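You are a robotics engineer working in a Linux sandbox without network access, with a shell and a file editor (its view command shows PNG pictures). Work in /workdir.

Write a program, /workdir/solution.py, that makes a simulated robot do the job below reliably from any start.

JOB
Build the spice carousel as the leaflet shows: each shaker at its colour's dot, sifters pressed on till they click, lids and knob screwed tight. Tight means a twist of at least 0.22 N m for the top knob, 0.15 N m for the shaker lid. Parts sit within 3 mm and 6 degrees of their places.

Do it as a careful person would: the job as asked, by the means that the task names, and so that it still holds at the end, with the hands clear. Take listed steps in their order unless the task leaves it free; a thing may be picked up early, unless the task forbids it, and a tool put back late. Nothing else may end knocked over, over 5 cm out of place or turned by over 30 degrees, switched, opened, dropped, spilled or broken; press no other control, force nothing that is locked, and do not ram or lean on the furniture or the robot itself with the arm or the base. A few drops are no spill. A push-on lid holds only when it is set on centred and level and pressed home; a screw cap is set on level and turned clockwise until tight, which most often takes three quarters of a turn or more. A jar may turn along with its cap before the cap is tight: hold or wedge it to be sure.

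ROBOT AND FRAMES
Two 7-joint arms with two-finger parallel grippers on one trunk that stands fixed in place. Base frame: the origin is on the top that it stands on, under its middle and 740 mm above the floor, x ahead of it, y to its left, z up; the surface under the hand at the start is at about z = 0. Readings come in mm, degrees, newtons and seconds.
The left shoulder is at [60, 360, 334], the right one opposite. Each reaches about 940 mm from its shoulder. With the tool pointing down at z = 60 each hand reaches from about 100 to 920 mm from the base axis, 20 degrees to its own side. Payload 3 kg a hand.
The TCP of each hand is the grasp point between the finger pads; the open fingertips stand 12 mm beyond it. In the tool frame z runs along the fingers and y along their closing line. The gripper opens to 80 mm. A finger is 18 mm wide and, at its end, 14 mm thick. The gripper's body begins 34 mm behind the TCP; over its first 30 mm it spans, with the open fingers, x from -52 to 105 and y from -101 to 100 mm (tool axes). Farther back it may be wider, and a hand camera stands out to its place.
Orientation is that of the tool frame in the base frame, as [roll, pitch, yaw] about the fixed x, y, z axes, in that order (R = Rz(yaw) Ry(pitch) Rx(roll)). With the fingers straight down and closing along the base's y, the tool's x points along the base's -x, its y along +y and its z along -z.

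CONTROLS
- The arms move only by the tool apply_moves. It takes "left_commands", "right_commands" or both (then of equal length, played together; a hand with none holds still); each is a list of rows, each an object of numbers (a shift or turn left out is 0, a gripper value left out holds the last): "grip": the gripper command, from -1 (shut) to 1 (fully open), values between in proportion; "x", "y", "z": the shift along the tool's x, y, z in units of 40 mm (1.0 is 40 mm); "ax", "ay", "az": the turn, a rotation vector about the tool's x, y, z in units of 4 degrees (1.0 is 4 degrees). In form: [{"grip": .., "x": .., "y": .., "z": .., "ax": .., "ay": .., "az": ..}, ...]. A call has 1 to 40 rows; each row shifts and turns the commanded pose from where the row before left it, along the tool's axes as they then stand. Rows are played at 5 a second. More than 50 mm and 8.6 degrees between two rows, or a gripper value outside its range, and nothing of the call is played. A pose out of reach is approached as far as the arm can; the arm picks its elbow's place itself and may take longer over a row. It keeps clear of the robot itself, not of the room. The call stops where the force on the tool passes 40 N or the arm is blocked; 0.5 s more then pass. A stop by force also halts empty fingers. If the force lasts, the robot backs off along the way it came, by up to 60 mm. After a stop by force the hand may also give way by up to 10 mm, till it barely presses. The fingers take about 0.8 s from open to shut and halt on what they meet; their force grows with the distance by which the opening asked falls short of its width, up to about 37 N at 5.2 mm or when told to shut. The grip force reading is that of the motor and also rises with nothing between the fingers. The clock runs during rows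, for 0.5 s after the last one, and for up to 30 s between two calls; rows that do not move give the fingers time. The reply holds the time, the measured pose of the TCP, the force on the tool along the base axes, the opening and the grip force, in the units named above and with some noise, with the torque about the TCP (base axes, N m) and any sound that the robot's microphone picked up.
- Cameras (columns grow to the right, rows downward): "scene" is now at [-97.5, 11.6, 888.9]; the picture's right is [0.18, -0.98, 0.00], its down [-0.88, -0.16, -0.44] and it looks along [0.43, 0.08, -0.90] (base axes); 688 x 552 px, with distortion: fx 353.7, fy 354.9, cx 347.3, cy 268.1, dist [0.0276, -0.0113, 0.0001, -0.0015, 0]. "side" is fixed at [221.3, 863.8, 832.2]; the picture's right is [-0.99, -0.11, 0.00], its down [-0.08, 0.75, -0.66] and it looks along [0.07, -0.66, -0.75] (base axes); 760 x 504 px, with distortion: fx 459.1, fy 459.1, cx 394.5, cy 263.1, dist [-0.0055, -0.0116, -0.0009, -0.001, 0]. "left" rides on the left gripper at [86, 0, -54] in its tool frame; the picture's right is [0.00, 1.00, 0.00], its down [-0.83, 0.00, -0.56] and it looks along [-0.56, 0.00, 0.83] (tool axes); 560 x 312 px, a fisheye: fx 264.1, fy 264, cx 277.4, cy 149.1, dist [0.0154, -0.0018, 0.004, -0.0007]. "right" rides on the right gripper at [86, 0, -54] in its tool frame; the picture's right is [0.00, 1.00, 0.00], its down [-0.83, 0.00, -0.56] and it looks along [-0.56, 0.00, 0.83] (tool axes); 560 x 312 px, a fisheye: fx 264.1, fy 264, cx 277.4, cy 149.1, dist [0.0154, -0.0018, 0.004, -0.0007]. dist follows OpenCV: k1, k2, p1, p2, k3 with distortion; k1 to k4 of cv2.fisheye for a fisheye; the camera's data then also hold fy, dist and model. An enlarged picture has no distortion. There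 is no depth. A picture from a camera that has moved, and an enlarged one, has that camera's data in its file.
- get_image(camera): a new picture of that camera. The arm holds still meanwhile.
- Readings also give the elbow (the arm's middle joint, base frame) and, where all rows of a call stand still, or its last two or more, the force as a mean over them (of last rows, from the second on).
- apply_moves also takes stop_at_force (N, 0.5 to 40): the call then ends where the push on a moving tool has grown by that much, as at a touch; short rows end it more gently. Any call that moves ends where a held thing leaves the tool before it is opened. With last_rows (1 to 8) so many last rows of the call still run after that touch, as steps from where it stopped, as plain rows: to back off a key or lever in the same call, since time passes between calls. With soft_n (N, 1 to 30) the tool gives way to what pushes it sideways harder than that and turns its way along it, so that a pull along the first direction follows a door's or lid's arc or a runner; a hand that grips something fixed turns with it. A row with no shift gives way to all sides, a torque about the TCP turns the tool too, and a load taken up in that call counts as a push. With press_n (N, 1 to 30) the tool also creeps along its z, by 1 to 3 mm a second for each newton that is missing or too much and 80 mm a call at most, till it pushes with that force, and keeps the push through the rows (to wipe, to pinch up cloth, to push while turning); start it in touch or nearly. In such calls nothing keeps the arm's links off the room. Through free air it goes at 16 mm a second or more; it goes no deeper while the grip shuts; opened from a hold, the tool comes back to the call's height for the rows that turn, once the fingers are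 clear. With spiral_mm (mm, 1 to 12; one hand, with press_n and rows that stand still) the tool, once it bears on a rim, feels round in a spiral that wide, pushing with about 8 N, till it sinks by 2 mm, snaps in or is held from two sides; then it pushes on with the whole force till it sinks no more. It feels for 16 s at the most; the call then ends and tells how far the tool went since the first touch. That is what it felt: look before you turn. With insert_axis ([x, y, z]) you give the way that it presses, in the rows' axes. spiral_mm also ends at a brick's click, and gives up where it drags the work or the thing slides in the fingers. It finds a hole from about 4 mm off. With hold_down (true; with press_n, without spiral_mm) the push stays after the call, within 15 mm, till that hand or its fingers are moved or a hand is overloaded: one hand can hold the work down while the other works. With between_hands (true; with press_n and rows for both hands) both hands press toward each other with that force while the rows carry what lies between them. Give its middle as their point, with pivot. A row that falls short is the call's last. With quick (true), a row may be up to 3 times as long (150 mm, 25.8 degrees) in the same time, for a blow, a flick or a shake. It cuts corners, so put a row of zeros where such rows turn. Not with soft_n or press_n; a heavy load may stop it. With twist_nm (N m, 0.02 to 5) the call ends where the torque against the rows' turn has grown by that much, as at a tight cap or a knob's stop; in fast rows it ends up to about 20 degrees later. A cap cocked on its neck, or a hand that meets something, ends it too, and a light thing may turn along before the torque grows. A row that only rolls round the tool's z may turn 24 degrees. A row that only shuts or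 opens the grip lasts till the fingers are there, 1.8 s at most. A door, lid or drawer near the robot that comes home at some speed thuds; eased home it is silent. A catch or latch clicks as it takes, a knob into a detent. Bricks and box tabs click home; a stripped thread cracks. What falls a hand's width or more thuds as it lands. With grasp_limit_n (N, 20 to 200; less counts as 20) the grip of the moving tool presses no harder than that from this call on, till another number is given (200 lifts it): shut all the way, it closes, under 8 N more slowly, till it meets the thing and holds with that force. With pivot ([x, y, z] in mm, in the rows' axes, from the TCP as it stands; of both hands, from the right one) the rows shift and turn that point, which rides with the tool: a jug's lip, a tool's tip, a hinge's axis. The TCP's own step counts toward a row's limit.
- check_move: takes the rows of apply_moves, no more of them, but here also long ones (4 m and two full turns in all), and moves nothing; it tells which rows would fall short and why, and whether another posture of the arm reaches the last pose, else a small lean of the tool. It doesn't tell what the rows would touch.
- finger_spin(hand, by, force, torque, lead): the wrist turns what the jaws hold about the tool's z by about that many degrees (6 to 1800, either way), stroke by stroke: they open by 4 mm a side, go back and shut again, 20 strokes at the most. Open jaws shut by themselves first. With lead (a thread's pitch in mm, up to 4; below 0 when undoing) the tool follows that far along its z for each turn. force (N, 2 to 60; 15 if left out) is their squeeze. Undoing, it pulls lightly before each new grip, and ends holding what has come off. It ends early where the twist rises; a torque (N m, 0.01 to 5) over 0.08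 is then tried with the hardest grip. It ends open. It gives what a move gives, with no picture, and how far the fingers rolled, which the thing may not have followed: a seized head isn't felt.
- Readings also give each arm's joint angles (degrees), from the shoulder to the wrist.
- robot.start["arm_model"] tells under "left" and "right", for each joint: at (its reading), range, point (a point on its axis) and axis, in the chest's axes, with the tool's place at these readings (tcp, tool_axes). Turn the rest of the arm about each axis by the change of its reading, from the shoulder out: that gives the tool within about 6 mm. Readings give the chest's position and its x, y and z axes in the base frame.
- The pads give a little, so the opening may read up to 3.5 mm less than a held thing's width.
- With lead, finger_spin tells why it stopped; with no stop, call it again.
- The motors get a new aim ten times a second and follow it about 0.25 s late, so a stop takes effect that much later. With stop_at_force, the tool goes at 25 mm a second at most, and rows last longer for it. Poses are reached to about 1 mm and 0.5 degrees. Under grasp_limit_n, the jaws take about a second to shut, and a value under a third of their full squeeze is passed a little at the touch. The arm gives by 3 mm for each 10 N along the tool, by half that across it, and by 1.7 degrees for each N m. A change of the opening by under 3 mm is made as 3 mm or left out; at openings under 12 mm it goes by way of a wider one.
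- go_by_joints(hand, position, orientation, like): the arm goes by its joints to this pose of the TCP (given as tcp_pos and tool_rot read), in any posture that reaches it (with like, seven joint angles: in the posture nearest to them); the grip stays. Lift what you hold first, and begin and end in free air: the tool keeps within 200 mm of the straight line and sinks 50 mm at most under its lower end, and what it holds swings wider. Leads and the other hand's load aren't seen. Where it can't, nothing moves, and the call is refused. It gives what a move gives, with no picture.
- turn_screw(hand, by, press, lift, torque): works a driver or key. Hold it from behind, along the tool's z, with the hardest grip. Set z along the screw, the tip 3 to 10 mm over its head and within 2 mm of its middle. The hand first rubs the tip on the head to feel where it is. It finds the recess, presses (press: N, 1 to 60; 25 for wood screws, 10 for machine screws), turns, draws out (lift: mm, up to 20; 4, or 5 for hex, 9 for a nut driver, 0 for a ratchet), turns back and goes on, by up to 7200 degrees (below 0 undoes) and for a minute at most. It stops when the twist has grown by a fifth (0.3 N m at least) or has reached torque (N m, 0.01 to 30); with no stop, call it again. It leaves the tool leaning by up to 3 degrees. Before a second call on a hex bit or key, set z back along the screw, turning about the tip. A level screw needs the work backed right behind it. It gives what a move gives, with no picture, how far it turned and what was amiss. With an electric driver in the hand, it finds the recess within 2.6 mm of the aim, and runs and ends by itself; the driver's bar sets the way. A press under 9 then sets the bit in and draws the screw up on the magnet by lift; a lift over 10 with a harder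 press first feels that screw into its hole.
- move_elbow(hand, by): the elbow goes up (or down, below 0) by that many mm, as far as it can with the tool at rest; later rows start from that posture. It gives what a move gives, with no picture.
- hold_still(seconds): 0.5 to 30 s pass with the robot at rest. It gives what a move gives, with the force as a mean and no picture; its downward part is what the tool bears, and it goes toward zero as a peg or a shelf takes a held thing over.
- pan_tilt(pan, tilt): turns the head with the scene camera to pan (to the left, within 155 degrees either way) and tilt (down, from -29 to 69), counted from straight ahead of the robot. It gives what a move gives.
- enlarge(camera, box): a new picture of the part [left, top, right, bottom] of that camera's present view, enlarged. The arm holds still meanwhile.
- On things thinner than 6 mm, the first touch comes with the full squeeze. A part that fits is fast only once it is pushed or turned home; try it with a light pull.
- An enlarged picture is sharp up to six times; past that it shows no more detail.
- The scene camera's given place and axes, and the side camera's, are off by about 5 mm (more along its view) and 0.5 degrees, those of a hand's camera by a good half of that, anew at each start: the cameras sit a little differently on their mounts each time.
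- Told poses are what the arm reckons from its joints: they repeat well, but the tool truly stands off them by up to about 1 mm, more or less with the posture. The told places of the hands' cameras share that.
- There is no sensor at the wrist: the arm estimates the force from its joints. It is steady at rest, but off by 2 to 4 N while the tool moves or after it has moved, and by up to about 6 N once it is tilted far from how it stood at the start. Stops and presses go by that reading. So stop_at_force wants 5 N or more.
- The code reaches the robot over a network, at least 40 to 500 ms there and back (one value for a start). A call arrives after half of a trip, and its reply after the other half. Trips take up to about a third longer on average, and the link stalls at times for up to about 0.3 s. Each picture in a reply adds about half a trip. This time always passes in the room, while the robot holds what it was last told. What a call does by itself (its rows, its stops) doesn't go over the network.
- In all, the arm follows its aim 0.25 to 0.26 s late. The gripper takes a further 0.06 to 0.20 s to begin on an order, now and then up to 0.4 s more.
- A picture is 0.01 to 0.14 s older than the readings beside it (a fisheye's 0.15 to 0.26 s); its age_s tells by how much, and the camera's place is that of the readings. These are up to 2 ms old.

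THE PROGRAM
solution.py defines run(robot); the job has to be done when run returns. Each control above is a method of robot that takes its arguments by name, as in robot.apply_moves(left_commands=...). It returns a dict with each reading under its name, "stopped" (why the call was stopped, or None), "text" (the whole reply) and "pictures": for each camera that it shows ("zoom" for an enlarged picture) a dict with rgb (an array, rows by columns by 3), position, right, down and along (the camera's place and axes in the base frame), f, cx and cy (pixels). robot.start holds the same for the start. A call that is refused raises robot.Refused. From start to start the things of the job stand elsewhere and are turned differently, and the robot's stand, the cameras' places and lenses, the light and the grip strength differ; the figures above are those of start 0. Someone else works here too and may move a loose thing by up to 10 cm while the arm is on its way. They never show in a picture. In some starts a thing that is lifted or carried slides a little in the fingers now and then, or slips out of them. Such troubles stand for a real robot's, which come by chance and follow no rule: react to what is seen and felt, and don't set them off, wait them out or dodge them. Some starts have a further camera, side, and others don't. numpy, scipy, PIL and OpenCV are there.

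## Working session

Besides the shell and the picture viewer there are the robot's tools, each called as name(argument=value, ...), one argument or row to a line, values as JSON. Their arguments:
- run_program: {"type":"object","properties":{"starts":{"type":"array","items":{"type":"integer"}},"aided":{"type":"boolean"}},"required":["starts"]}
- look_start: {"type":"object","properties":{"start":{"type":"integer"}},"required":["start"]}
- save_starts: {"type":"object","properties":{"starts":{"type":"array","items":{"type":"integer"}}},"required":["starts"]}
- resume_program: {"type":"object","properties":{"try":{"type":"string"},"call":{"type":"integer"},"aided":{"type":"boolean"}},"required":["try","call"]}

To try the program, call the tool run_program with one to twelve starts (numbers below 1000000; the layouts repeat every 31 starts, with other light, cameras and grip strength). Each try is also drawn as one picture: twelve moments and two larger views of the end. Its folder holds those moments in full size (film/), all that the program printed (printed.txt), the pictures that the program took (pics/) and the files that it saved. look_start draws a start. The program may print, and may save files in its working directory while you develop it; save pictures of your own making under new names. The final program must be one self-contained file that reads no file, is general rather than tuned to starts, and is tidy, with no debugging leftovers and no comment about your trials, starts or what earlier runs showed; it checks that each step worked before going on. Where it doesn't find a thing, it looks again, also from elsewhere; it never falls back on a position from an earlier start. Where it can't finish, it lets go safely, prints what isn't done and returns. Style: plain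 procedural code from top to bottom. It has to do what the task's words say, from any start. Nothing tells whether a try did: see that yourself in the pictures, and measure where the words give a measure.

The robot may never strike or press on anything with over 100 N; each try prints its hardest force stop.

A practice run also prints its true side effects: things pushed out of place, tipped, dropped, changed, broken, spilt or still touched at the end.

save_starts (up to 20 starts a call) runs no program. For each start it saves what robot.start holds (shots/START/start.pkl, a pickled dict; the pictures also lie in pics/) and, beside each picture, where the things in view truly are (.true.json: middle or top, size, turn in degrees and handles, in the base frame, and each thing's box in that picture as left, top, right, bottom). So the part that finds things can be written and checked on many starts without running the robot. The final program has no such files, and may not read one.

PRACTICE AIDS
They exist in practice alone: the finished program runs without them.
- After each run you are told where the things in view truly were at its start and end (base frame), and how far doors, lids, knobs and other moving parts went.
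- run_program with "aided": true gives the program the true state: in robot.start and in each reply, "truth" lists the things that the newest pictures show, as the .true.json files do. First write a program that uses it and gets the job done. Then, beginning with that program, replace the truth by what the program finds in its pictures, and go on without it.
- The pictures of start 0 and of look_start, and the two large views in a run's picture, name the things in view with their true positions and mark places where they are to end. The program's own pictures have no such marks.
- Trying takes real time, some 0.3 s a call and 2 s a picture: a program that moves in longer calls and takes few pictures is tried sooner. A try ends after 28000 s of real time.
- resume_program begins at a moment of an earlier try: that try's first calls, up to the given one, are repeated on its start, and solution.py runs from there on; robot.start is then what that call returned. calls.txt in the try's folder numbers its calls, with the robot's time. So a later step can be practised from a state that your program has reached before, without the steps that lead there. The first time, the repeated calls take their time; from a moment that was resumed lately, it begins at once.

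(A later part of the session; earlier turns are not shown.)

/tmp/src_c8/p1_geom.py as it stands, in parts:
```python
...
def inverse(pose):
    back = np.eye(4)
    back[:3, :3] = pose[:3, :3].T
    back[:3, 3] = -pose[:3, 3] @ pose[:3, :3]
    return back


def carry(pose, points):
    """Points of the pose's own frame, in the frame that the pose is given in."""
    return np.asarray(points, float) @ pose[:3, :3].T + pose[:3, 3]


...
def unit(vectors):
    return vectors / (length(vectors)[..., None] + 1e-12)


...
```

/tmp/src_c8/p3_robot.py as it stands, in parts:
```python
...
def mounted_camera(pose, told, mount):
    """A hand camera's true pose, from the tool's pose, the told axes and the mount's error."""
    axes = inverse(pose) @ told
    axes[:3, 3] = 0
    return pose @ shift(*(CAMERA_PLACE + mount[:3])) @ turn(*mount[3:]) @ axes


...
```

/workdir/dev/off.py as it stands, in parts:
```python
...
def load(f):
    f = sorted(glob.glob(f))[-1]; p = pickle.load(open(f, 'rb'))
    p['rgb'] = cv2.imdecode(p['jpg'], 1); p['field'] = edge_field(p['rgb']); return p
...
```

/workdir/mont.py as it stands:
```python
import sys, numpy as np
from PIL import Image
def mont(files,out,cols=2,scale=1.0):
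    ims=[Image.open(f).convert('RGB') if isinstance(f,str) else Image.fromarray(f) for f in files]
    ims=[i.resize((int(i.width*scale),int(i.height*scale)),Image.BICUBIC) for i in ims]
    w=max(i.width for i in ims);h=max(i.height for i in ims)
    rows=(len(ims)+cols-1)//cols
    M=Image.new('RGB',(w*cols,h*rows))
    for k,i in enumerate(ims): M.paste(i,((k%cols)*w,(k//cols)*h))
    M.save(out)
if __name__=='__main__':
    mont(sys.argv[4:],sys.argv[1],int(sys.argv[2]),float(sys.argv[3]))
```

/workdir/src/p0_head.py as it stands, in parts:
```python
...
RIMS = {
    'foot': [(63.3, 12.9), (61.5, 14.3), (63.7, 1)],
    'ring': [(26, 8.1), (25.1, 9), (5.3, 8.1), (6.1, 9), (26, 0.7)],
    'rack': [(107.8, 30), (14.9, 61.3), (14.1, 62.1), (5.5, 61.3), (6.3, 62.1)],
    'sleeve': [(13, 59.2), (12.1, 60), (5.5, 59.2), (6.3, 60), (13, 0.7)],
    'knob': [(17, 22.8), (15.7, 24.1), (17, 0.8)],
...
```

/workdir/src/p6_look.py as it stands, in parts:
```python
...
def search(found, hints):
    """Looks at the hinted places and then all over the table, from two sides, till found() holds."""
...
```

```bash
cd /workdir && cat dev/off.py; sed -n 1,32p runs/031_start9/log.txt | cut -c1-170; grep -h "calibrate ->" runs/0{2[5-9],3}*/log.txt | cut -c1-100 | head -0; for d in runs/0{2[3-9],3}*; do [ -f $d/log.txt ] && echo $d $(grep "calibrate ->" $d/log.txt | sed 's/.*-> //'); done | grep "\[" | sort -t_ -k2 | cut -c1-150
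```

```text
# offline helpers: loads the src parts as one namespace
import glob, pickle, sys, time, json
import numpy as np
np.set_printoptions(precision=2, suppress=True, linewidth=170)
for _f in sorted(glob.glob('/workdir/src/p*.py')):
    exec(compile(open(_f).read(), _f, 'exec'))
sys.path.insert(0, '/workdir')
from mont import mont
def oldpic(f, d=np.zeros(6), gap=80):
    p = pickle.load(open(f, 'rb')) if isinstance(f, str) else f
    R = np.c_[p['right'], p['down'], p['along']]; u, _, vt = np.linalg.svd(R)
    C = np.eye(4); C[:3, :3] = u @ vt; C[:3, 3] = p['position']
    C = C @ shift(*d[:3]) @ turn(*d[3:])
    hand = []
    if 'tcp' in p:
        T = np.eye(4); T[:3, 3], T[:3, :3] = p['tcp']; hand = hand_solids(T, gap)
    return dict(rgb=p['rgb'], camera=C, f=p['f'], centre=np.array([p['cx'], p['cy']]), field=edge_field(p['rgb']), hand=hand)
def overlay(pic, items, scale=1.0):
    im = cv2.resize(pic['rgb'], None, fx=scale, fy=scale, interpolation=cv2.INTER_CUBIC)
    for kind, pose in items:
        pts = edges_in_view(pic, kind, pose)[0]
        for u in (project(pic, carry(pose, pts)) + 0.5) * scale - 0.5:
            cv2.circle(im, (int(u[0] * 16), int(u[1] * 16)), 14, (0, 255, 0), -1, cv2.LINE_AA, 4)
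    return im
def startpic(s, cam='scene'):
    p = pickle.load(open('/workdir/shots/%d/start.pkl' % s, 'rb'))['pictures'].get(cam)
    if p is None: return None
    K = np.array([[p['f'], 0, p['cx']], [0, p['fy'], p['cy']], [0, 0, 1]]); K2 = K.copy(); K2[1, 1] = p['f']
    rgb = cv2.undistort(p['rgb'], K, np.array(p['dist']), None, K2)
    return picture_from(dict(p, rgb=rgb), told_camera(p), [])
def topview(pic, z=0, x=(-50, 900), y=(-750, 900), res=2.5):
    X, Y = np.meshgrid(np.arange(x[1], x[0], -res), np.arange(y[1], y[0], -res), indexing='ij')
    return sample(pic['rgb'], project(pic, np.dstack([X, Y, 0 * X + z])))
def truth_of(s):
    seen = {}
    for f in glob.glob(f'/workdir/shots/{s}/pics/*.true.json'):
        for t in json.load(open(f))['things']: seen[(t['name'], tuple(t['centre']))] = t
    short = {'carousel foot': 'foot', 'glide ring': 'ring', 'jar rack': 'rack', 'handle sleeve': 'sleeve', 'top knob': 'knob', 'shaker lid': 'lid', 'sifter': 'sifter'}
    return [(short.get(n, 'shaker'), n.split()[0], np.array(c[:2]), t['yaw']) for (n, c), t in seen.items()]
def survey_of(s):
    d = pickle.load(open(sorted(glob.glob('/workdir/runs/*_start%d/survey.pkl' % s))[-1], 'rb'))
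    for p in d['pics']: p['field'] = edge_field(p['rgb'])
    return d
def load(f):
    f = sorted(glob.glob(f))[-1]; p = pickle.load(open(f, 'rb'))
    p['rgb'] = cv2.imdecode(p['jpg'], 1); p['field'] = edge_field(p['rgb']); return p
def show(run, numbers, cols=3, scale=0.75, plain=False):
    ims = []
    for n in numbers:
        p = load('/workdir/runs/%s/e%03d_*.pkl' % (run, n)); im = p['rgb'].copy()
        for kind, pose in ([] if plain else p['items']):
            pts = edges_in_view(p, kind, pose)[0][::2]
            for u in project(p, carry(pose, pts)): cv2.circle(im, (int(u[0] * 16), int(u[1] * 16)), 16, (0, 255, 0), -1, cv2.LINE_AA, 4)
        cv2.putText(im, str(n), (5, 25), 0, 0.9, (255, 255, 0), 2); ims.append(im)
    mont(ims, '/workdir/v/a.png', cols, scale)
  13.6 c9  take_in -> e001  | 6 loose
  13.6 c10  take_in -> e002  | 13 loose
  13.6 c11  take_in -> e003  | 14 loose
  13.6 c12  take_in -> e004  | 15 loose
  13.6 c13  take_in -> e005  | 17 loose
  13.6 c14  take_in -> e006  | 20 loose
  13.6 c15  take_in -> e007  | 20 loose
  13.6 c16  take_in -> e008  | 20 loose
  13.6 c16  calibrate left
  37.7 c21   take_in -> e009 shaker(384,-226) lid(364,-51) lid(332,-124) lid(338,29) lid(310,-206) sifter(260,-41) sifter(220,-108) sifter(133,-129) sifter(164,63) | 20 l
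  44.7 c24   locate -> e010 sifter (259.6 -39.6 2.9 y0.0 t0.0) was (260.3 -41.1 0.7 y0.0 t0.0) w 0.81
  53.5 c28   locate -> e011 sifter (259.6 -39.8 3.0 y0.0 t0.0) was (260.3 -41.1 0.7 y0.0 t0.0) w 0.80
  60.0 c32   locate -> e012 sifter (260.1 -40.9 3.3 y0.0 t0.0) was (260.3 -41.1 0.7 y0.0 t0.0) w 0.81
  69.0 c36   locate -> e013 sifter (260.2 -40.0 3.2 y0.0 t0.0) was (260.3 -41.1 0.7 y0.0 t0.0) w 0.79
  77.5 c40   locate -> e014 sifter (259.6 -40.8 3.5 y0.0 t0.0) was (260.3 -41.1 0.7 y0.0 t0.0) w 0.79
  87.8 c44   locate -> e015 sifter (260.0 -41.3 3.3 y0.0 t0.0) was (260.3 -41.1 0.7 y0.0 t0.0) w 0.81
  94.1 c48   locate -> e016 sifter (259.2 -41.1 3.9 y0.0 t0.0) was (260.3 -41.1 0.7 y0.0 t0.0) w 0.81
 100.6 c52   take_in -> e017 shaker(383,-223) lid(331,-121) lid(362,-49) lid(336,30) lid(310,-202) sifter(220,-106) sifter(259,-40) sifter(134,-128) sifter(163,63) | 20 l
 100.6 c52  calibrate -> [-1.3  -1.35  2.7   0.08  0.26 -0.46]
 100.6 c52  calibrate right
 116.8 c59   take_in -> e018 foot(320,189) ring(181,145) lid(336,31) sifter(259,-38) sifter(220,-104) sifter(135,-125) sifter(165,63) | 20 loose
 125.6 c62   locate -> e019 sifter (159.9 62.8 -1.9 y0.0 t0.0) was (164.5 63.1 0.1 y0.0 t0.0) w 0.84
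 133.1 c66   locate -> e020 sifter (159.8 63.7 -2.8 y0.0 t0.0) was (164.5 63.1 0.1 y0.0 t0.0) w 0.82
 139.5 c70   locate -> e021 sifter (162.2 65.0 -2.0 y0.0 t0.0) was (164.5 63.1 0.1 y0.0 t0.0) w 0.78
 146.8 c74   locate -> e022 sifter (162.7 66.3 -2.1 y0.0 t0.0) was (164.5 63.1 0.1 y0.0 t0.0) w 0.81
 155.5 c78   locate -> e023 sifter (165.5 64.1 -3.5 y0.0 t0.0) was (164.5 63.1 0.1 y0.0 t0.0) w 0.78
 165.5 c82   locate -> e024 sifter (167.3 61.0 -2.7 y0.0 t0.0) was (164.5 63.1 0.1 y0.0 t0.0) w 0.77
 171.8 c86   locate -> e025 sifter (166.1 61.4 -3.1 y0.0 t0.0) was (164.5 63.1 0.1 y0.0 t0.0) w 0.79
 177.2 c90   take_in -> e026 foot(318,189) ring(179,144) lid(336,30) sifter(259,-40) sifter(220,-106) sifter(135,-127) sifter(163,61) | 20 loose
 177.2 c90  calibrate -> [ 4.45  1.52  1.03  0.51 -0.32 -0.22]
 177.2 c90  correct_head -> e027 (9.1 8.2 -15.0 y0.8 t0.2) leaflet (625.7 174.1 130.5 y4.0 t61.0) table [775.0, -480.0, 795.0]
 183.6 c93  take_in -> e028 rack(342,450) foot(321,189) ring(181,144) lid(338,31) knob(473,213) | 20 loose
runs/026_start0 [-1.64 -0.44 1.42 -0.21 0.11 0.12] [ 0.1 0.72 -1.86 0.13 0.36 0.26]
runs/031_start0 [-1.88 -0.74 2.6 -0.17 0.08 -0.14] [ 0. 0.69 -0.91 0.12 0.27 0.26]
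runs/023_start0 [-1.99 -0.62 1.72 -0.08 0.17 -0.14] [-0.34 0.56 -1.12 0.17 0.32 0.14]
runs/028_start1 [-1.1 -0.83 1.67 0.06 0.11 0.01] [-3.42 -1.22 2.97 0.03 0.03 -0.1 ]
runs/028_start10 [-0.15 -1.73 -5.02 0.01 0.07 0.06] [-3.27 0.77 0.58 -0.14 0.13 0.01]
runs/031_start11 [-0.15 2.18 -3.6 0.05 0.11 -0.18] [-3.3 0.13 -0.8 0.04 -0.22 0.31]
runs/031_start12 [-1.28 3.26 -5.05 0.25 0.24 0.31] [-0.33 0.81 -1.48 0.04 0.28 -0.1 ]
runs/028_start13 [ 0.31 -1.2 3.41 0.37 0. 0.11] [-1.12 0.84 -0.07 -0.33 0.23 0.08]
runs/026_start13 [-0.27 -0.76 2.67 0.52 0.21 0.05] [-1.33 0.08 0.12 -0.46 0.26 -0.12]
runs/028_start2 [-2.74 0.04 3.39 -0.44 0.29 0.08] [ 1.09 0.29 0.87 0.08 -0.05 -0.1 ]
runs/026_start2 [-2.76 0.01 3.73 -0.46 0.35 0.16] [ 1.07 -0.18 1.66 -0.02 -0.11 -0.18]
runs/025_start3 [-0.28 2.06 2.61 0.26 -0.16 0.32] [-1.35 1.61 0.63 0.13 0.28 0.11]
runs/024_start3 [-0.29 1.87 2.42 0.02 -0.16 0.59] [-1.71 1.11 0.46 0.11 0.42 -0.07]
runs/023_start3 [-0.68 1.95 2.52 0.1 -0.05 0.48] [-1.61 1.63 1.11 0.2 0.3 0.03]
runs/026_start3 [-0.8 1.64 2.57 0.08 -0.06 0.42] [-1.61 1.6 0.85 0.18 0.35 0.08]
runs/031_start3 [-0.95 1.67 2.76 0.21 0.05 0.15] [-1.61 1.17 0.57 0.13 0.38 -0.09]
runs/024_start34 [-1.27 0.16 1.04 -0.09 -0.34 0.18] [-1.41 2.06 1.75 -0.23 -0.08 0.05]
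runs/025_start39 [-0.04 -0.37 -0.53 0.05 0.09 0.13] [-4.37 -2.15 -1.29 -0.24 0.29 0.19]
runs/028_start4 [-0.85 -1.76 5.11 0.16 0.02 -0.14] [0.52 6.2 4.18 0.21 0.2 0.18]
runs/028_start5 [-1.22 -1.83 1.77 -0.06 0.18 -0.21] [-0.39 -0.58 -0.31 0.11 -0.2 0.02]
runs/031_start7 [ 0.02 -1.21 -1.04 -0.16 0.1 0.27] [-3.29 -1.98 0.66 0.33 0.22 0.08]
runs/028_start7 [-0.17 -1.44 -1.91 -0.02 0.23 -0. ] [-3.57 -2.39 1.48 0.37 0.28 -0.21]
runs/028_start9 [-1.15 -0.97 3.75 0.2 0.13 -0.44] [ 4.3 0.9 -2.85 0.14 0.01 -0.08]
runs/031_start9 [-1.3 -1.35 2.7 0.08 0.26 -0.46] [ 4.45 1.52 1.03 0.51 -0.32 -0.22]
```

```bash
cd /workdir && cat > /tmp/cal.py <<'EOF'
exec(open('/workdir/dev/off.py').read())
import re
def sets():
    for d in sorted(glob.glob('/workdir/runs/0[23]*')):
        if int(d.split('/')[-1][:3])<23 or not glob.glob(d+'/log.txt'): continue
        cur=None
        for l in open(d+'/log.txt'):
            m=re.search(r'calibrate (left|right)',l)
            if m: cur=[m[1],[]]
            m=re.search(r'locate -> e(\d+) (\w+).* w ([\d.]+)',l)
            if m and cur and float(m[3])>0.55: cur[1].append(pickle.load(open(glob.glob(d+'/e%s_*.pkl'%m[1])[0],'rb')))
            if 'calibrate ->' in l and cur: yield d.split('/')[-1],cur[0],cur[1]; cur=None
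def fit(pics,sz,sl,sd):
    kind=pics[0]['items'][0][0]; top=np.array([0,0,RIMS[kind][0][1]])
    views=[(p,carry(inverse(p['camera']),p['items'][0][1][:3,3]+top)) for p in pics]
    def misfit(values):
        errors=[values[:3]/3,values[3:6]/0.5,values[8:]/sz]
        for picture,seen in views:
            error=carry(inverse(mounted_camera(picture['tool'],picture['told'],values[:6])),values[6:]+top)-seen
            depth=error@unit(seen); errors+=[(error-depth*unit(seen))/sl,[depth/sd]]
        return np.concatenate(errors)
    r=least_squares(misfit,np.r_[np.zeros(6),pics[0]['items'][0][1][:3,3]]); return r.x,np.abs(r.fun).max(),kind
res={}
for run,hand,pics in sets():
    fs=[fit(pics,*s) for s in ((1,.12,1),(.3,.12,1),(.3,.25,1),(.3,.25,.6))]
    res.setdefault((int(run.split('start')[1]),hand),[]).append((run[:3],fs))
for k in sorted(res):
    for run,fs in res[k]: print(k,run,fs[0][2],' | '.join('%5.2f %5.2f %5.2f mz %5.2f r%.1f'%(*x[:3],x[8],r) for x,r,_ in fs))
EOF
python3 /tmp/cal.py | cut -c1-190
```

```text
(0, 'left') 023 lid -1.99 -0.62  1.72 mz -0.09 r1.1 | -2.00 -0.61  1.66 mz -0.02 r1.2 | -1.96 -0.54  1.68 mz  0.01 r0.7 | -1.97 -0.52  1.72 mz  0.01 r0.9
(0, 'left') 026 lid -1.64 -0.44  1.42 mz  0.31 r1.5 | -1.59 -0.48  1.64 mz  0.08 r1.5 | -1.69 -0.44  1.82 mz  0.04 r0.7 | -1.72 -0.41  1.90 mz  0.05 r0.9
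(0, 'left') 031 lid -1.88 -0.74  2.61 mz -0.78 r1.6 | -2.00 -0.65  2.08 mz -0.20 r1.8 | -1.87 -0.57  1.87 mz -0.05 r0.9 | -1.82 -0.54  1.87 mz -0.06 r1.0
(0, 'right') 023 sifter -0.34  0.56 -1.12 mz -0.13 r1.5 | -0.37  0.57 -1.20 mz -0.03 r1.6 | -0.25  0.54 -1.14 mz -0.03 r1.1 | -0.17  0.62 -1.07 mz -0.03 r1.8
(0, 'right') 026 sifter  0.09  0.72 -1.86 mz  0.03 r2.2 |  0.10  0.72 -1.84 mz  0.01 r2.2 | -0.16  0.67 -1.44 mz  0.01 r1.3 | -0.21  0.72 -1.29 mz  0.02 r1.7
(0, 'right') 031 sifter  0.00  0.70 -0.92 mz -0.40 r2.3 | -0.07  0.74 -1.16 mz -0.11 r2.4 | -0.09  0.67 -1.06 mz -0.04 r1.3 | -0.07  0.76 -0.98 mz -0.03 r1.9
(1, 'left') 028 sifter -1.10 -0.83  1.67 mz -0.66 r1.7 | -1.22 -0.75  1.22 mz -0.17 r1.6 | -0.82 -0.79  0.81 mz -0.08 r1.1 | -0.70 -0.81  0.72 mz -0.09 r1.1
(1, 'right') 028 lid -3.41 -1.22  2.96 mz -0.47 r1.1 | -3.50 -1.16  2.65 mz -0.12 r1.2 | -3.39 -1.13  2.49 mz -0.02 r1.1 | -3.40 -1.16  2.46 mz -0.00 r1.6
(2, 'left') 026 lid -2.77 -0.00  3.73 mz -0.39 r1.4 | -2.84  0.04  3.49 mz -0.10 r1.4 | -2.85  0.10  3.57 mz -0.01 r1.2 | -2.89  0.12  3.66 mz -0.00 r1.2
(2, 'left') 028 lid -2.75  0.03  3.39 mz  0.19 r1.7 | -2.72  0.01  3.50 mz  0.05 r1.7 | -2.67  0.08  3.60 mz  0.03 r1.2 | -2.69  0.10  3.66 mz  0.04 r1.2
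(2, 'right') 026 sifter  1.07 -0.18  1.66 mz -0.85 r1.3 |  0.92 -0.07  1.08 mz -0.22 r1.5 |  0.89  0.01  0.90 mz -0.05 r1.0 |  0.95  0.09  0.93 mz -0.06 r1.7
(2, 'right') 028 sifter  1.09  0.29  0.87 mz -0.08 r1.4 |  1.08  0.30  0.81 mz -0.02 r1.4 |  0.95  0.35  0.87 mz  0.02 r1.1 |  0.96  0.42  0.92 mz  0.02 r1.8
(3, 'left') 023 sifter -0.68  1.95  2.52 mz -0.31 r1.0 | -0.74  1.98  2.31 mz -0.08 r1.0 | -0.84  1.79  2.30 mz -0.01 r0.9 | -0.87  1.76  2.33 mz -0.01 r1.3
(3, 'left') 024 sifter -0.29  1.87  2.42 mz  0.12 r1.2 | -0.27  1.85  2.50 mz  0.03 r1.1 | -0.40  1.65  2.52 mz  0.02 r0.9 | -0.45  1.63  2.53 mz  0.02 r0.9
(3, 'left') 025 sifter -0.28  2.06  2.61 mz -0.15 r1.5 | -0.31  2.08  2.51 mz -0.04 r1.6 | -0.43  1.90  2.46 mz  0.01 r0.8 | -0.49  1.87  2.46 mz  0.02 r0.8
(3, 'left') 026 sifter -0.80  1.64  2.58 mz -0.03 r1.5 | -0.80  1.64  2.55 mz -0.01 r1.5 | -0.84  1.48  2.52 mz  0.00 r0.8 | -0.87  1.47  2.53 mz -0.00 r1.0
(3, 'left') 031 sifter -0.95  1.68  2.76 mz -0.52 r0.9 | -1.04  1.73  2.40 mz -0.13 r1.1 | -0.98  1.63  2.26 mz -0.03 r0.8 | -0.94  1.64  2.28 mz -0.04 r1.1
(3, 'right') 023 ring -1.62  1.64  1.11 mz  0.99 r1.9 | -1.45  1.54  1.85 mz  0.22 r1.8 | -1.45  1.52  2.07 mz  0.08 r1.5 | -1.46  1.54  2.13 mz  0.09 r2.3
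(3, 'right') 024 ring -1.72  1.11  0.46 mz  1.16 r2.1 | -1.53  1.00  1.31 mz  0.26 r2.5 | -1.67  1.03  1.76 mz  0.11 r1.5 | -1.73  1.03  1.88 mz  0.12 r2.1
(3, 'right') 025 ring -1.36  1.62  0.62 mz  1.10 r1.8 | -1.17  1.53  1.42 mz  0.25 r1.9 | -1.34  1.52  1.86 mz  0.10 r1.2 | -1.41  1.55  1.98 mz  0.11 r1.8
(3, 'right') 026 lid -1.61  1.60  0.85 mz  0.72 r1.3 | -1.49  1.52  1.34 mz  0.18 r1.5 | -1.48  1.43  1.55 mz  0.07 r0.8 | -1.53  1.40  1.59 mz  0.09 r1.2
(3, 'right') 031 ring -1.61  1.17  0.56 mz  1.09 r1.3 | -1.43  1.07  1.35 mz  0.25 r1.5 | -1.58  1.09  1.78 mz  0.11 r1.2 | -1.66  1.11  1.88 mz  0.12 r1.8
(4, 'left') 028 sifter -0.84 -1.76  5.11 mz -0.75 r2.6 | -0.97 -1.66  4.60 mz -0.19 r2.6 | -0.61 -1.67  4.11 mz -0.05 r1.4 | -0.50 -1.73  4.00 mz -0.05 r1.5
(4, 'right') 028 lid  0.52  6.21  4.18 mz  0.83 r2.1 |  0.70  6.14  4.74 mz  0.21 r2.0 |  0.42  5.88  5.06 mz  0.12 r2.0 |  0.35  5.94  5.19 mz  0.13 r2.0
(5, 'left') 028 sifter -1.22 -1.83  1.77 mz -0.13 r1.8 | -1.24 -1.81  1.69 mz -0.03 r1.7 | -1.20 -1.72  1.67 mz  0.01 r0.8 | -1.21 -1.76  1.68 mz  0.02 r1.3
(5, 'right') 028 sifter -0.39 -0.58 -0.31 mz -0.55 r0.9 | -0.48 -0.51 -0.68 mz -0.14 r0.9 | -0.40 -0.50 -0.83 mz -0.05 r0.8 | -0.31 -0.45 -0.81 mz -0.06 r1.5
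(7, 'left') 028 sifter -0.17 -1.44 -1.91 mz  0.34 r2.2 | -0.11 -1.48 -1.68 mz  0.09 r2.2 | -0.09 -1.46 -1.52 mz  0.02 r1.1 | -0.09 -1.50 -1.49 mz  0.03 r1.5
(7, 'left') 031 sifter  0.02 -1.21 -1.04 mz -0.37 r1.2 | -0.04 -1.16 -1.29 mz -0.09 r1.1 |  0.04 -1.21 -1.35 mz -0.05 r0.9 |  0.08 -1.28 -1.36 mz -0.05 r1.5
(7, 'right') 028 lid -3.57 -2.38  1.47 mz -0.35 r1.3 | -3.63 -2.33  1.24 mz -0.09 r1.4 | -3.62 -2.29  1.31 mz  0.01 r1.2 | -3.67 -2.32  1.36 mz  0.02 r1.2
(7, 'right') 031 sifter -3.30 -1.98  0.66 mz  0.44 r1.1 | -3.18 -1.99  0.98 mz  0.10 r1.2 | -3.07 -1.93  1.28 mz  0.04 r1.0 | -3.07 -1.79  1.38 mz  0.04 r1.4
(9, 'left') 028 sifter -1.15 -0.96  3.75 mz -0.37 r1.2 | -1.21 -0.92  3.49 mz -0.10 r1.3 | -0.97 -0.85  3.22 mz -0.01 r1.1 | -0.93 -0.88  3.16 mz -0.01 r1.1
(9, 'left') 031 sifter -1.30 -1.35  2.70 mz  0.16 r1.2 | -1.27 -1.37  2.81 mz  0.04 r1.2 | -1.17 -1.25  2.79 mz  0.05 r0.9 | -1.18 -1.27  2.79 mz  0.05 r0.9
(9, 'right') 028 sifter  4.30  0.90 -2.85 mz  0.86 r1.4 |  4.52  0.81 -2.24 mz  0.21 r1.6 |  4.30  0.82 -1.95 mz  0.08 r1.4 |  4.29  0.90 -1.91 mz  0.09 r2.2
(9, 'right') 031 sifter  4.45  1.52  1.03 mz -2.15 r3.3 |  3.90  1.73 -0.53 mz -0.52 r4.2 |  4.07  1.52 -1.36 mz -0.17 r2.4 |  4.23  1.47 -1.53 mz -0.18 r2.5
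(10, 'left') 028 lid -0.15 -1.73 -5.02 mz  0.51 r1.7 | -0.07 -1.79 -4.67 mz  0.13 r1.6 | -0.21 -1.74 -4.32 mz  0.03 r1.4 | -0.24 -1.76 -4.26 mz  0.04 r1.4
(10, 'right') 028 ring -3.28  0.77  0.57 mz  0.11 r2.2 | -3.26  0.75  0.65 mz  0.03 r2.2 | -3.37  0.78  0.88 mz  0.03 r1.1 | -3.43  0.82  0.98 mz  0.04 r1.3
(11, 'left') 031 sifter -0.15  2.18 -3.60 mz  0.33 r2.9 | -0.09  2.15 -3.38 mz  0.09 r3.0 |  0.08  2.12 -3.32 mz -0.00 r1.4 |  0.17  2.11 -3.32 mz  0.00 r1.5
(11, 'right') 031 lid -3.29  0.13 -0.79 mz -0.02 r1.2 | -3.30  0.13 -0.81 mz -0.01 r1.2 | -3.24  0.02 -0.80 mz -0.01 r1.1 | -3.21 -0.02 -0.80 mz -0.00 r1.3
(12, 'left') 031 lid -1.28  3.26 -5.05 mz -0.06 r1.7 | -1.29  3.27 -5.09 mz -0.02 r1.7 | -1.32  3.11 -4.81 mz -0.04 r1.6 | -1.29  3.18 -4.70 mz -0.04 r1.9
(12, 'right') 031 lid -0.34  0.81 -1.49 mz -0.37 r1.2 | -0.41  0.85 -1.74 mz -0.10 r1.1 | -0.46  0.84 -1.63 mz -0.02 r0.9 | -0.47  0.81 -1.58 mz -0.00 r1.4
(13, 'left') 026 lid -0.27 -0.75  2.67 mz  0.18 r2.0 | -0.24 -0.78  2.79 mz  0.04 r2.0 | -0.25 -0.82  2.85 mz  0.04 r1.0 | -0.25 -0.80  2.90 mz  0.05 r1.0
(13, 'left') 028 lid  0.31 -1.19  3.41 mz -0.20 r1.5 |  0.28 -1.17  3.27 mz -0.05 r1.6 |  0.23 -1.22  3.21 mz  0.01 r1.1 |  0.24 -1.23  3.23 mz  0.02 r1.1
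(13, 'right') 026 lid -1.33  0.07  0.12 mz -0.01 r1.7 | -1.33  0.07  0.11 mz -0.00 r1.7 | -1.18  0.18  0.15 mz -0.01 r0.9 | -1.13  0.15  0.18 mz -0.00 r0.9
(13, 'right') 028 lid -1.12  0.84 -0.08 mz -0.19 r1.4 | -1.15  0.86 -0.19 mz -0.05 r1.4 | -1.27  0.83 -0.01 mz  0.00 r1.0 | -1.34  0.72  0.05 mz  0.03 r1.4
(34, 'left') 024 sifter -1.27  0.16  1.04 mz  0.06 r0.9 | -1.26  0.16  1.08 mz  0.02 r0.9 | -1.23  0.11  1.00 mz  0.00 r0.7 | -1.17  0.09  1.00 mz  0.00 r0.7
(34, 'right') 024 ring -1.41  2.06  1.75 mz  0.50 r1.0 | -1.31  2.01  2.13 mz  0.11 r1.1 | -1.41  1.98  2.27 mz  0.06 r1.0 | -1.45  1.95  2.32 mz  0.08 r1.5
(39, 'left') 025 sifter -0.04 -0.37 -0.53 mz -0.51 r1.0 | -0.14 -0.32 -0.86 mz -0.13 r0.9 | -0.10 -0.38 -0.93 mz -0.05 r0.8 | -0.09 -0.44 -0.95 mz -0.05 r1.4
(39, 'right') 025 lid -4.38 -2.16 -1.30 mz  0.71 r1.5 | -4.27 -2.24 -0.82 mz  0.18 r1.7 | -4.41 -2.17 -0.37 mz  0.07 r1.5 | -4.52 -2.17 -0.25 mz  0.09 r1.5
```

```bash
cd /workdir && cat runs/031_start12/printed.txt | grep " s: " ; cat runs/031_start11/printed.txt | grep " s: "; sed -n 9,32p runs/031_start12/log.txt | cut -c1-150
```

```text
83 s: the views of the sifter do not agree
432 s: the fingers have missed the ring
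1441 s: no room to set the sifter on its place
84 s: the views of the ring do not agree
1195 s: no clear way for the right hand
   9.4 c15  calibrate left
  32.3 c20   take_in -> e009 shaker(381,36) lid(328,-60) lid(426,-56) lid(281,33) lid(240,-268) sifter(122,-112) sifter(262,-68) sifter(198,-35) sifte
  38.6 c23   locate -> e010 sifter (262.1 -71.7 -5.2 y0.0 t0.0) was (261.9 -67.6 -0.1 y0.0 t0.0) w 0.80
  46.7 c27   locate -> e011 sifter (257.8 -68.7 1.0 y0.0 t0.0) was (261.9 -67.6 -0.1 y0.0 t0.0) w 0.51
  52.4 c31   locate -> e012 sifter (261.2 -69.0 -4.1 y0.0 t0.0) was (261.9 -67.6 -0.1 y0.0 t0.0) w 0.79
  60.5 c35   locate -> e013 sifter (259.5 -64.8 1.0 y0.0 t0.0) was (261.9 -67.6 -0.1 y0.0 t0.0) w 0.49
  68.2 c39   locate -> e014 sifter (263.2 -67.5 -4.5 y0.0 t0.0) was (261.9 -67.6 -0.1 y0.0 t0.0) w 0.76
  77.7 c43   locate -> e015 sifter (269.3 -69.1 1.3 y0.0 t0.0) was (261.9 -67.6 -0.1 y0.0 t0.0) w 0.51
  83.1 c47   locate -> e016 sifter (265.3 -69.0 -3.5 y0.0 t0.0) was (261.9 -67.6 -0.1 y0.0 t0.0) w 0.78
  83.1 c47   !! calibrate Setback('the views of the sifter do not agree')
  83.1 c47  recover 
  85.6 c49  calibrate left
  91.7 c52   take_in -> e017 shaker(381,31) shaker(393,-184) shaker(494,-16) shaker(389,110) lid(328,-64) lid(425,-60) lid(280,29) lid(265,111) sifter
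  97.0 c55   locate -> e018 lid (328.9 -64.1 -3.8 y0.0 t0.0) was (328.0 -64.1 0.9 y0.0 t0.0) w 0.68
 104.4 c59   locate -> e019 lid (328.1 -64.0 -5.1 y0.0 t0.0) was (328.0 -64.1 0.9 y0.0 t0.0) w 0.72
 109.7 c63   locate -> e020 lid (328.2 -61.3 -2.9 y0.0 t0.0) was (328.0 -64.1 0.9 y0.0 t0.0) w 0.71
 117.2 c67   locate -> e021 lid (328.0 -62.2 -4.8 y0.0 t0.0) was (328.0 -64.1 0.9 y0.0 t0.0) w 0.75
 124.4 c71   locate -> e022 lid (330.2 -60.0 -3.9 y0.0 t0.0) was (328.0 -64.1 0.9 y0.0 t0.0) w 0.74
 133.2 c75   locate -> e023 lid (331.2 -60.3 -4.6 y0.0 t0.0) was (328.0 -64.1 0.9 y0.0 t0.0) w 0.77
 138.0 c79   locate -> e024 lid (332.0 -60.8 -4.2 y0.0 t0.0) was (328.0 -64.1 0.9 y0.0 t0.0) w 0.78
 144.7 c83   take_in -> e025 shaker(384,33) shaker(395,-184) shaker(497,-15) shaker(392,112) lid(330,-63) lid(428,-59) lid(282,31) lid(267,113) sifter
 144.7 c83  calibrate -> [-1.28  3.26 -5.05  0.25  0.24  0.31]
 144.7 c83  calibrate right
 158.3 c90   take_in -> e026 foot(401,234) shaker(393,112) shaker(384,33) ring(276,222) lid(284,31) lid(269,113) lid(331,-62) sifter(184,117) sifter(1
```

```bash
cd /workdir && grep -n -B7 -A6 "missed the" runs/031_start0/log.txt runs/031_start12/log.txt | cut -d- -f2- | cut -c1-230
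```

```text
43- 191.3 c109    fit_in_hand -> e033 sleeve reach 2 shift [ 0.1 -0.2 -0.2] turn [-0.  -0.1 -0. ] w 0.72
44- 206.8 c117  take_in -> e034 foot(229,330) shaker(499,112) ring(164,153) lid(331,72) lid(310,-27) sleeve(440,20) sifter(287,149) knob(430,284) | 20 loose
45- 212.5 c120  take_in -> e035 shaker(386,-86) ring(164,153) lid(332,72) lid(310,-28) sleeve(440,20) sifter(287,149) knob(430,283) | 20 loose
46- 212.5 c120  set_aside lid (331.8 71.6 0.7 y0.0 t0.0)
47- 212.5 c120   plan_carry -> lid [331.8  71.6   0.7] ('right', '(331.8 71.6 22.0 h210.0 l-0.0)', '(480.0 220.0 0.0 y0.0 t0.0)')
48- 212.5 c120   take right lid
49- 222.3 c123    locate -> e036 lid (331.5 72.4 -0.4 y0.0 t0.0) was (331.8 71.6 0.7 y0.0 t0.0) w 0.76
runs/031_start0/log.txt:50: 227.4 c125    !! take Setback('the fingers have missed the lid')
51- 227.4 c125  recover 
52- 235.1 c131  lose_sight_of lid [331.5  72.4  -0. ]
53- 235.1 c131  take_in -> e037 foot(229,331) shaker(498,112) ring(164,153) lid(361,152) lid(310,-27) sleeve(440,20) sifter(287,149) knob(431,284) | 20 loose
54- 240.6 c134  take_in -> e038 foot(229,331) shaker(499,112) ring(163,153) lid(361,152) sleeve(440,20) sifter(287,149) knob(431,284) | 20 loose
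55- 240.6 c134  set_aside lid (361.4 152.3 1.1 y0.0 t0.0)
56- 240.6 c134   plan_carry -> lid [361.4 152.3   1.1] ('right', '(361.4 152.3 22.0 h240.0 l-0.0)', '(480.0 220.0 0.0 y0.0 t0.0)')
-
80- 412.6 c216  take_in -> e054 foot(401,235) ring(276,222) sifter(183,117) knob(415,366) | 19 loose
81- 419.0 c219  scan_fallen ['lid'] []
82- 419.0 c219  take_in -> e055 foot(400,235) ring(274,223) lid(283,31) sifter(182,117) knob(412,367) | 19 loose
83- 419.0 c219  set_aside ring (274.4 222.8 0.5 y0.0 t0.0)
84- 419.0 c219   plan_carry -> ring [274.4 222.8   0.5] ('right', '(274.4 222.8 13.5 h240.0 l-0.0)', '(200.0 40.0 0.0 y0.0 t0.0)')
85- 419.0 c219   take right ring
86- 426.9 c222    locate -> e056 ring (275.3 223.5 -0.8 y0.0 t0.0) was (274.4 222.8 0.5 y0.0 t0.0) w 0.84
runs/031_start12/log.txt:87: 432.3 c224    !! take Setback('the fingers have missed the ring')
88- 432.3 c224  recover 
89- 441.3 c232  lose_sight_of ring [275.3 223.5  -0. ]
90- 441.3 c232  take_in -> e057 shaker(384,33) lid(330,-64) lid(283,30) lid(204,35) sifter(263,-71) sifter(198,-39) sifter(113,27) sifter(183,116) | 19 loose
91- 445.8 c235  take_in -> e058 lid(282,30) lid(204,35) sifter(197,-38) sifter(120,-115) sifter(262,-71) sifter(182,117) sifter(112,27) | 19 loose
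92- 450.2 c238  take_in -> e059 foot(400,233) shaker(384,33) shaker(498,-15) lid(330,-63) lid(282,31) sifter(263,-71) sifter(114,27) sifter(198,-38) sifter(183,117) | 19 loose
93- 455.4 c241  take_in -> e060  | 19 loose
```

```bash
cd /workdir && sed -n 93,112p runs/031_start12/log.txt | cut -c1-200; grep -n "limit at\|passed" runs/031_start12/log.txt | cut -c1-260; grep -n -B22 -A14 "no room to set" runs/031_start12/log.txt | cut -c1-200
```

```text
 455.4 c241  take_in -> e060  | 19 loose
 455.4 c242  take_in -> e061  | 19 loose
 455.4 c243  take_in -> e062  | 20 loose
 455.4 c244  take_in -> e063  | 20 loose
 455.4 c245  take_in -> e064  | 20 loose
 455.4 c246  take_in -> e065  | 20 loose
 455.4 c247  take_in -> e066  | 20 loose
 455.4 c248  take_in -> e067  | 20 loose
 472.5 c252  take_in -> e068 foot(401,235) ring(270,319) sifter(183,117) knob(414,366) | 20 loose
 478.6 c255  take_in -> e069 foot(402,235) ring(271,319) sifter(186,118) knob(416,367) | 20 loose
 478.6 c255  plan_carry -> foot [402.3 235.    1.7] ('right', '(402.3 235.0 128.0 h240.0 l-0.0)', '(340.0 200.0 0.0 y0.0 t0.0)')
 478.6 c255  take right foot
 484.5 c258   locate -> e070 foot (401.4 235.6 -0.6 y0.0 t0.0) was (402.3 235.0 1.7 y0.0 t0.0) w 0.70
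 489.5 c261   fit_in_hand -> e071 foot reach 3 shift [-0.  -0.3  0.5] turn [-0.  -0.1 -0. ] w 0.73
 489.5 c261  take -> (400.8 235.1 128.1 h240.2 l-0.1) F[-1.0, 0.1, 0.7] M[0.2, 0.1, -0.2] gap 10.1
 491.4 c262  put_down right [340. 200.]
 497.5 c266   fit_in_hand -> e072 foot reach 2 shift [-0.4 -0.1  0.2] turn [-0.  -0.5 -0. ] w 0.69
 511.6 c273  take_in -> e073 foot(340,199) ring(270,319) sifter(183,117) knob(414,367) | 20 loose
 515.7 c275  lose_sight_of lid [203.6  35.2   0.8]
 515.7 c275  scan_fallen ['lid'] []
77: 403.8 c210      . row 4 (right hand): the force on the tool passed its limit at 40 N (the readings are from after the stop)  (199.6 39.7 21.8 h230.1 l-0.3) F [-0.6, -1.7, -0.6] M [0.24, 0.16, -0.05] gap 42.3
377-1359.5 c747   fit_in_hand -> e184 sifter reach 2 shift [ 0.   0.  -0.1] turn [-0.  0. -0.] w 0.70
378-1366.5 c750   fit_in_hand -> e185 sifter reach 2 shift [ 0.1 -0.1 -0.1] turn [0. 0. 0.] w 0.68
379-1366.5 c750   lower_onto -> True over 3.0 (284.3 160.7 123.5 h263.8 l20.0) F[0.5, 1.3, -2.1] M[-0.23, 0.06, 0.02] gap 34.6
380-1366.5 c750  bring -> stroke 0 over 3.0 off [ 0.4 -0.4] (284.3 160.7 123.5 h263.8 l20.0) F[0.5, 1.3, -2.1] M[-0.23, 0.06, 0.02] gap 34.6 J [ 70.  19.   0. 134.  33.   8. -46.]
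381-1381.1 c764    .  ['heard: snap'] (284.4 164.9 128.5 h263.8 l20.1) F [-3.3, -1.7, 17.3] M [-0.33, 0.21, -0.06] gap 0.0
382-1383.6 c766  press_sifter -> True
383-1383.6 c767  locate -> e186 sifter (284.2 161.1 103.8 y-145.8 t0.0) was (284.0 160.8 104.4 y-145.8 t0.0) w 0.66
384-1383.6 c767  next_part =========== sifter
385-1399.5 c776   take_in -> e187 lid(240,-275) lid(282,29) lid(204,34) lid(330,-64) sifter(121,-116) | 6 loose
386-1399.5 c776   plan_carry -> sifter [ 120.7 -115.9    0.3] ('right', '(120.7 -115.9 16.4 h20.0 l28.0)', '(286.6 239.4 104.8 y144.4 t0.0)')
387-1399.5 c776  take right sifter
388-1420.9 c785   locate -> e188 sifter (120.4 -115.7 -1.0 y0.0 t0.0) was (120.7 -115.9 0.3 y0.0 t0.0) w 0.80
389-1426.5 c788   fit_in_hand -> e189 sifter reach 3 shift [0.2 0.1 0.7] turn [-0.   0.1  0. ] w 0.78
390-1426.5 c788  take -> (120.3 -116.0 16.6 h19.8 l28.0) F[2.0, 0.1, -0.3] M[-0.14, 0.55, -0.13] gap 34.6
391-1426.5 c788  bring right
392-1436.2 c793   swing_to odd (286.6 239.2 194.6 h74.2 l28.0) [  54.   46.   23.   71.  -16.   95. -176.]
393-1436.2 c793   swing_to odd (286.6 239.2 194.6 h74.2 l28.0) [  54.   46.   23.   71.  -16.   95. -176.]
394-1436.2 c793   swing_to odd (286.6 239.2 194.6 h74.2 l28.0) [  54.   46.   23.   71.  -16.   95. -176.]
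395-1438.9 c795   locate -> e190 rack (338.2 199.9 23.5 y-1.1 t0.0) was (338.9 199.4 23.3 y-0.8 t0.0) w 0.70
396-1438.9 c796   locate -> e191 shaker (286.2 239.2 28.7 y145.3 t0.0) was (286.1 240.2 29.3 y144.0 t0.0) w 0.77
397-1438.9 c797   fit_in_hand -> e192 sifter reach 2 shift [ 0.1 -0.1  0.1] turn [0.  0.1 0. ] w 0.62
398-1438.9 c797   fit_in_hand -> e193 sifter reach 12 shift [ 0.  -0.1  0.1] turn [0.  0.1 0. ] w 0.62
399:1441.2 c798   !! bring Setback('no room to set the sifter on its place')
400-1441.2 c798  recover 
401-1441.2 c798   put_down right [ 420. -140.]
402-1448.6 c802    fit_in_hand -> e194 sifter reach 2 shift [-0.1  0.1  0.1] turn [-0.  -0.1 -0. ] w 0.80
403-1456.5 c804      . row 4 (right hand): touch  (419.6 -139.2 16.5 h-20.0 l27.9) F [1.0, 0.9, 1.3] M [-0.24, 0.15, 0.01] gap 34.6
404-1459.3 c806  find_carousel 
405-1465.7 c810   locate -> e195 rack (339.0 199.0 22.0 y-0.8 t0.0) was (338.2 199.9 23.3 y-1.1 t0.0) w 0.73
406-1465.7 c810  next_part =========== sifter
407-1469.9 c813   take_in -> e196 lid(599,-161) sifter(420,-141) | 6 loose
408-1469.9 c813   plan_carry -> sifter [ 420.1 -140.6    0.3] ('right', '(420.1 -140.6 15.0 h210.0 l12.0)', '(286.8 238.0 104.2 y145.6 t0.0)')
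409-1469.9 c813  take right sifter
410-1480.6 c816   locate -> e197 sifter (421.2 -139.4 -1.0 y0.0 t0.0) was (420.1 -140.6 0.3 y0.0 t0.0) w 0.82
411-1486.3 c819   fit_in_hand -> e198 sifter reach 3 shift [-0.3 -0.   1.2] turn [ 0.   0.2 -0. ] w 0.71
412-1486.3 c819  take -> (421.2 -139.6 15.0 h210.1 l11.9) F[0.5, 0.3, -1.8] M[-0.05, 0.15, 0.02] gap 34.6
413-1486.3 c819  bring right
```

```bash
cd /workdir && sed -n 10,24p runs/031_start11/log.txt | cut -c1-120;  grep -n -B8 -A8 "no clear way" runs/031_start11/log.txt | cut -c1-200; grep -n -B3 -A3 "has not got" runs/031_start9/log.txt | cut -c1-300
```

```text
  32.8 c20   lose_sight_of sleeve [323.3 137.    0.1]
  32.8 c20   take_in -> e009 shaker(411,-60) ring(412,40) lid(313,-39) lid(359,-143) knob(430,175) | 18 loose
  39.6 c23   locate -> e010 ring (415.2 39.1 -2.8 y0.0 t0.0) was (411.9 40.1 -0.1 y0.0 t0.0) w 0.80
  47.6 c27   locate -> e011 ring (405.0 40.7 -0.2 y0.0 t0.0) was (411.9 40.1 -0.1 y0.0 t0.0) w 0.01
  53.3 c31   locate -> e012 ring (409.2 40.6 -0.1 y0.0 t0.0) was (411.9 40.1 -0.1 y0.0 t0.0) w 0.01
  61.7 c35   locate -> e013 ring (417.9 42.1 0.1 y0.0 t0.0) was (411.9 40.1 -0.1 y0.0 t0.0) w 0.02
  69.5 c39   locate -> e014 ring (409.5 47.5 -0.2 y0.0 t0.0) was (411.9 40.1 -0.1 y0.0 t0.0) w 0.01
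  78.9 c43   locate -> e015 ring (417.0 45.5 -0.3 y0.0 t0.0) was (411.9 40.1 -0.1 y0.0 t0.0) w 0.01
  84.3 c47   locate -> e016 ring (413.7 33.1 -0.0 y0.0 t0.0) was (411.9 40.1 -0.1 y0.0 t0.0) w 0.00
  84.3 c47   !! calibrate Setback('the views of the ring do not agree')
  84.3 c47  recover 
  86.7 c49  calibrate left
  91.2 c50   swing_to odd (222.7 -72.1 268.8 h138.2 l-25.0) [ 50.   3.  15. 122.  10.  78.  20.]
  92.4 c52   lose_sight_of ring [411.9  40.1  -0.1]
  92.4 c52   take_in -> e017 foot(195,75) lid(312,-41) lid(357,-145) lid(342,-264) sifter(201,-206) sifter(194,-127) sif
337-1167.8 c653  next_part =========== sifter
338-1175.4 c658   take_in -> e160 lid(429,-414) lid(403,-341) lid(347,-265) sifter(349,-427) | 6 loose
339-1175.4 c658   plan_carry -> sifter [ 349.1 -427.2    0.6] ('right', '(349.1 -427.2 15.8 h-40.0 l20.0)', '(224.8 158.5 104.8 y147.0 t0.0)')
340-1175.4 c658  take right sifter
341-1188.2 c661   locate -> e161 sifter (349.9 -426.5 -0.6 y0.0 t0.0) was (349.1 -427.2 0.6 y0.0 t0.0) w 0.83
342-1193.3 c664   fit_in_hand -> e162 sifter reach 3 shift [-0.3  0.1  1. ] turn [-0.   0.2 -0. ] w 0.76
343-1193.3 c664  take -> (349.8 -426.3 15.2 h-40.3 l20.1) F[0.1, 0.2, -0.7] M[0.06, 0.09, -0.17] gap 34.9
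344-1193.3 c664  bring right
345:1195.2 c665   !! travel Setback('no clear way for the right hand')
346-1195.2 c665  recover 
347-1195.2 c665   put_down right [ 440. -520.]
348-1203.1 c669    fit_in_hand -> e163 sifter reach 2 shift [-0.1  0.   0.1] turn [ 0. -0. -0.] w 0.72
349-1213.8 c673  find_carousel 
350-1218.1 c675   swing_to odd (515.8 -182.0 230.8 h-77.4 l-2.4) [ -1.  -2.  23. 137.  -2.  45. -79.]
351-1222.0 c678   locate -> e164 rack (280.0 119.7 22.3 y2.5 t0.0) was (280.2 120.5 23.3 y2.7 t0.0) w 0.77
352-1222.0 c678  next_part =========== sifter
353-1229.4 c682   take_in -> e165 lid(430,-414) lid(404,-342) sifter(440,-521) | 6 loose
392-1422.9 c705  take left sifter
393-1435.1 c710   locate -> e171 sifter (133.6 -128.2 -0.1 y0.0 t0.0) was (133.3 -128.0 0.4 y0.0 t0.0) w 0.78
394-1438.5 c711     . row 2 (left hand): the arm was blocked (arm near the robot's body)  (132.4 -122.6 41.9 h99.8 l11.9) F [-1.1, -0.1, -1.3] M [0.14, -0.14, -0.12] gap 48.7
395:1438.5 c711   !! take Setback('the left hand has not got where it should')
396-1438.5 c711  recover 
397-1441.4 c713  find_carousel 
398-1458.7 c722   locate -> e172 rack (340.7 199.3 20.6 y1.7 t0.0) was (339.9 199.5 23.3 y1.7 t0.0) w 0.71
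```

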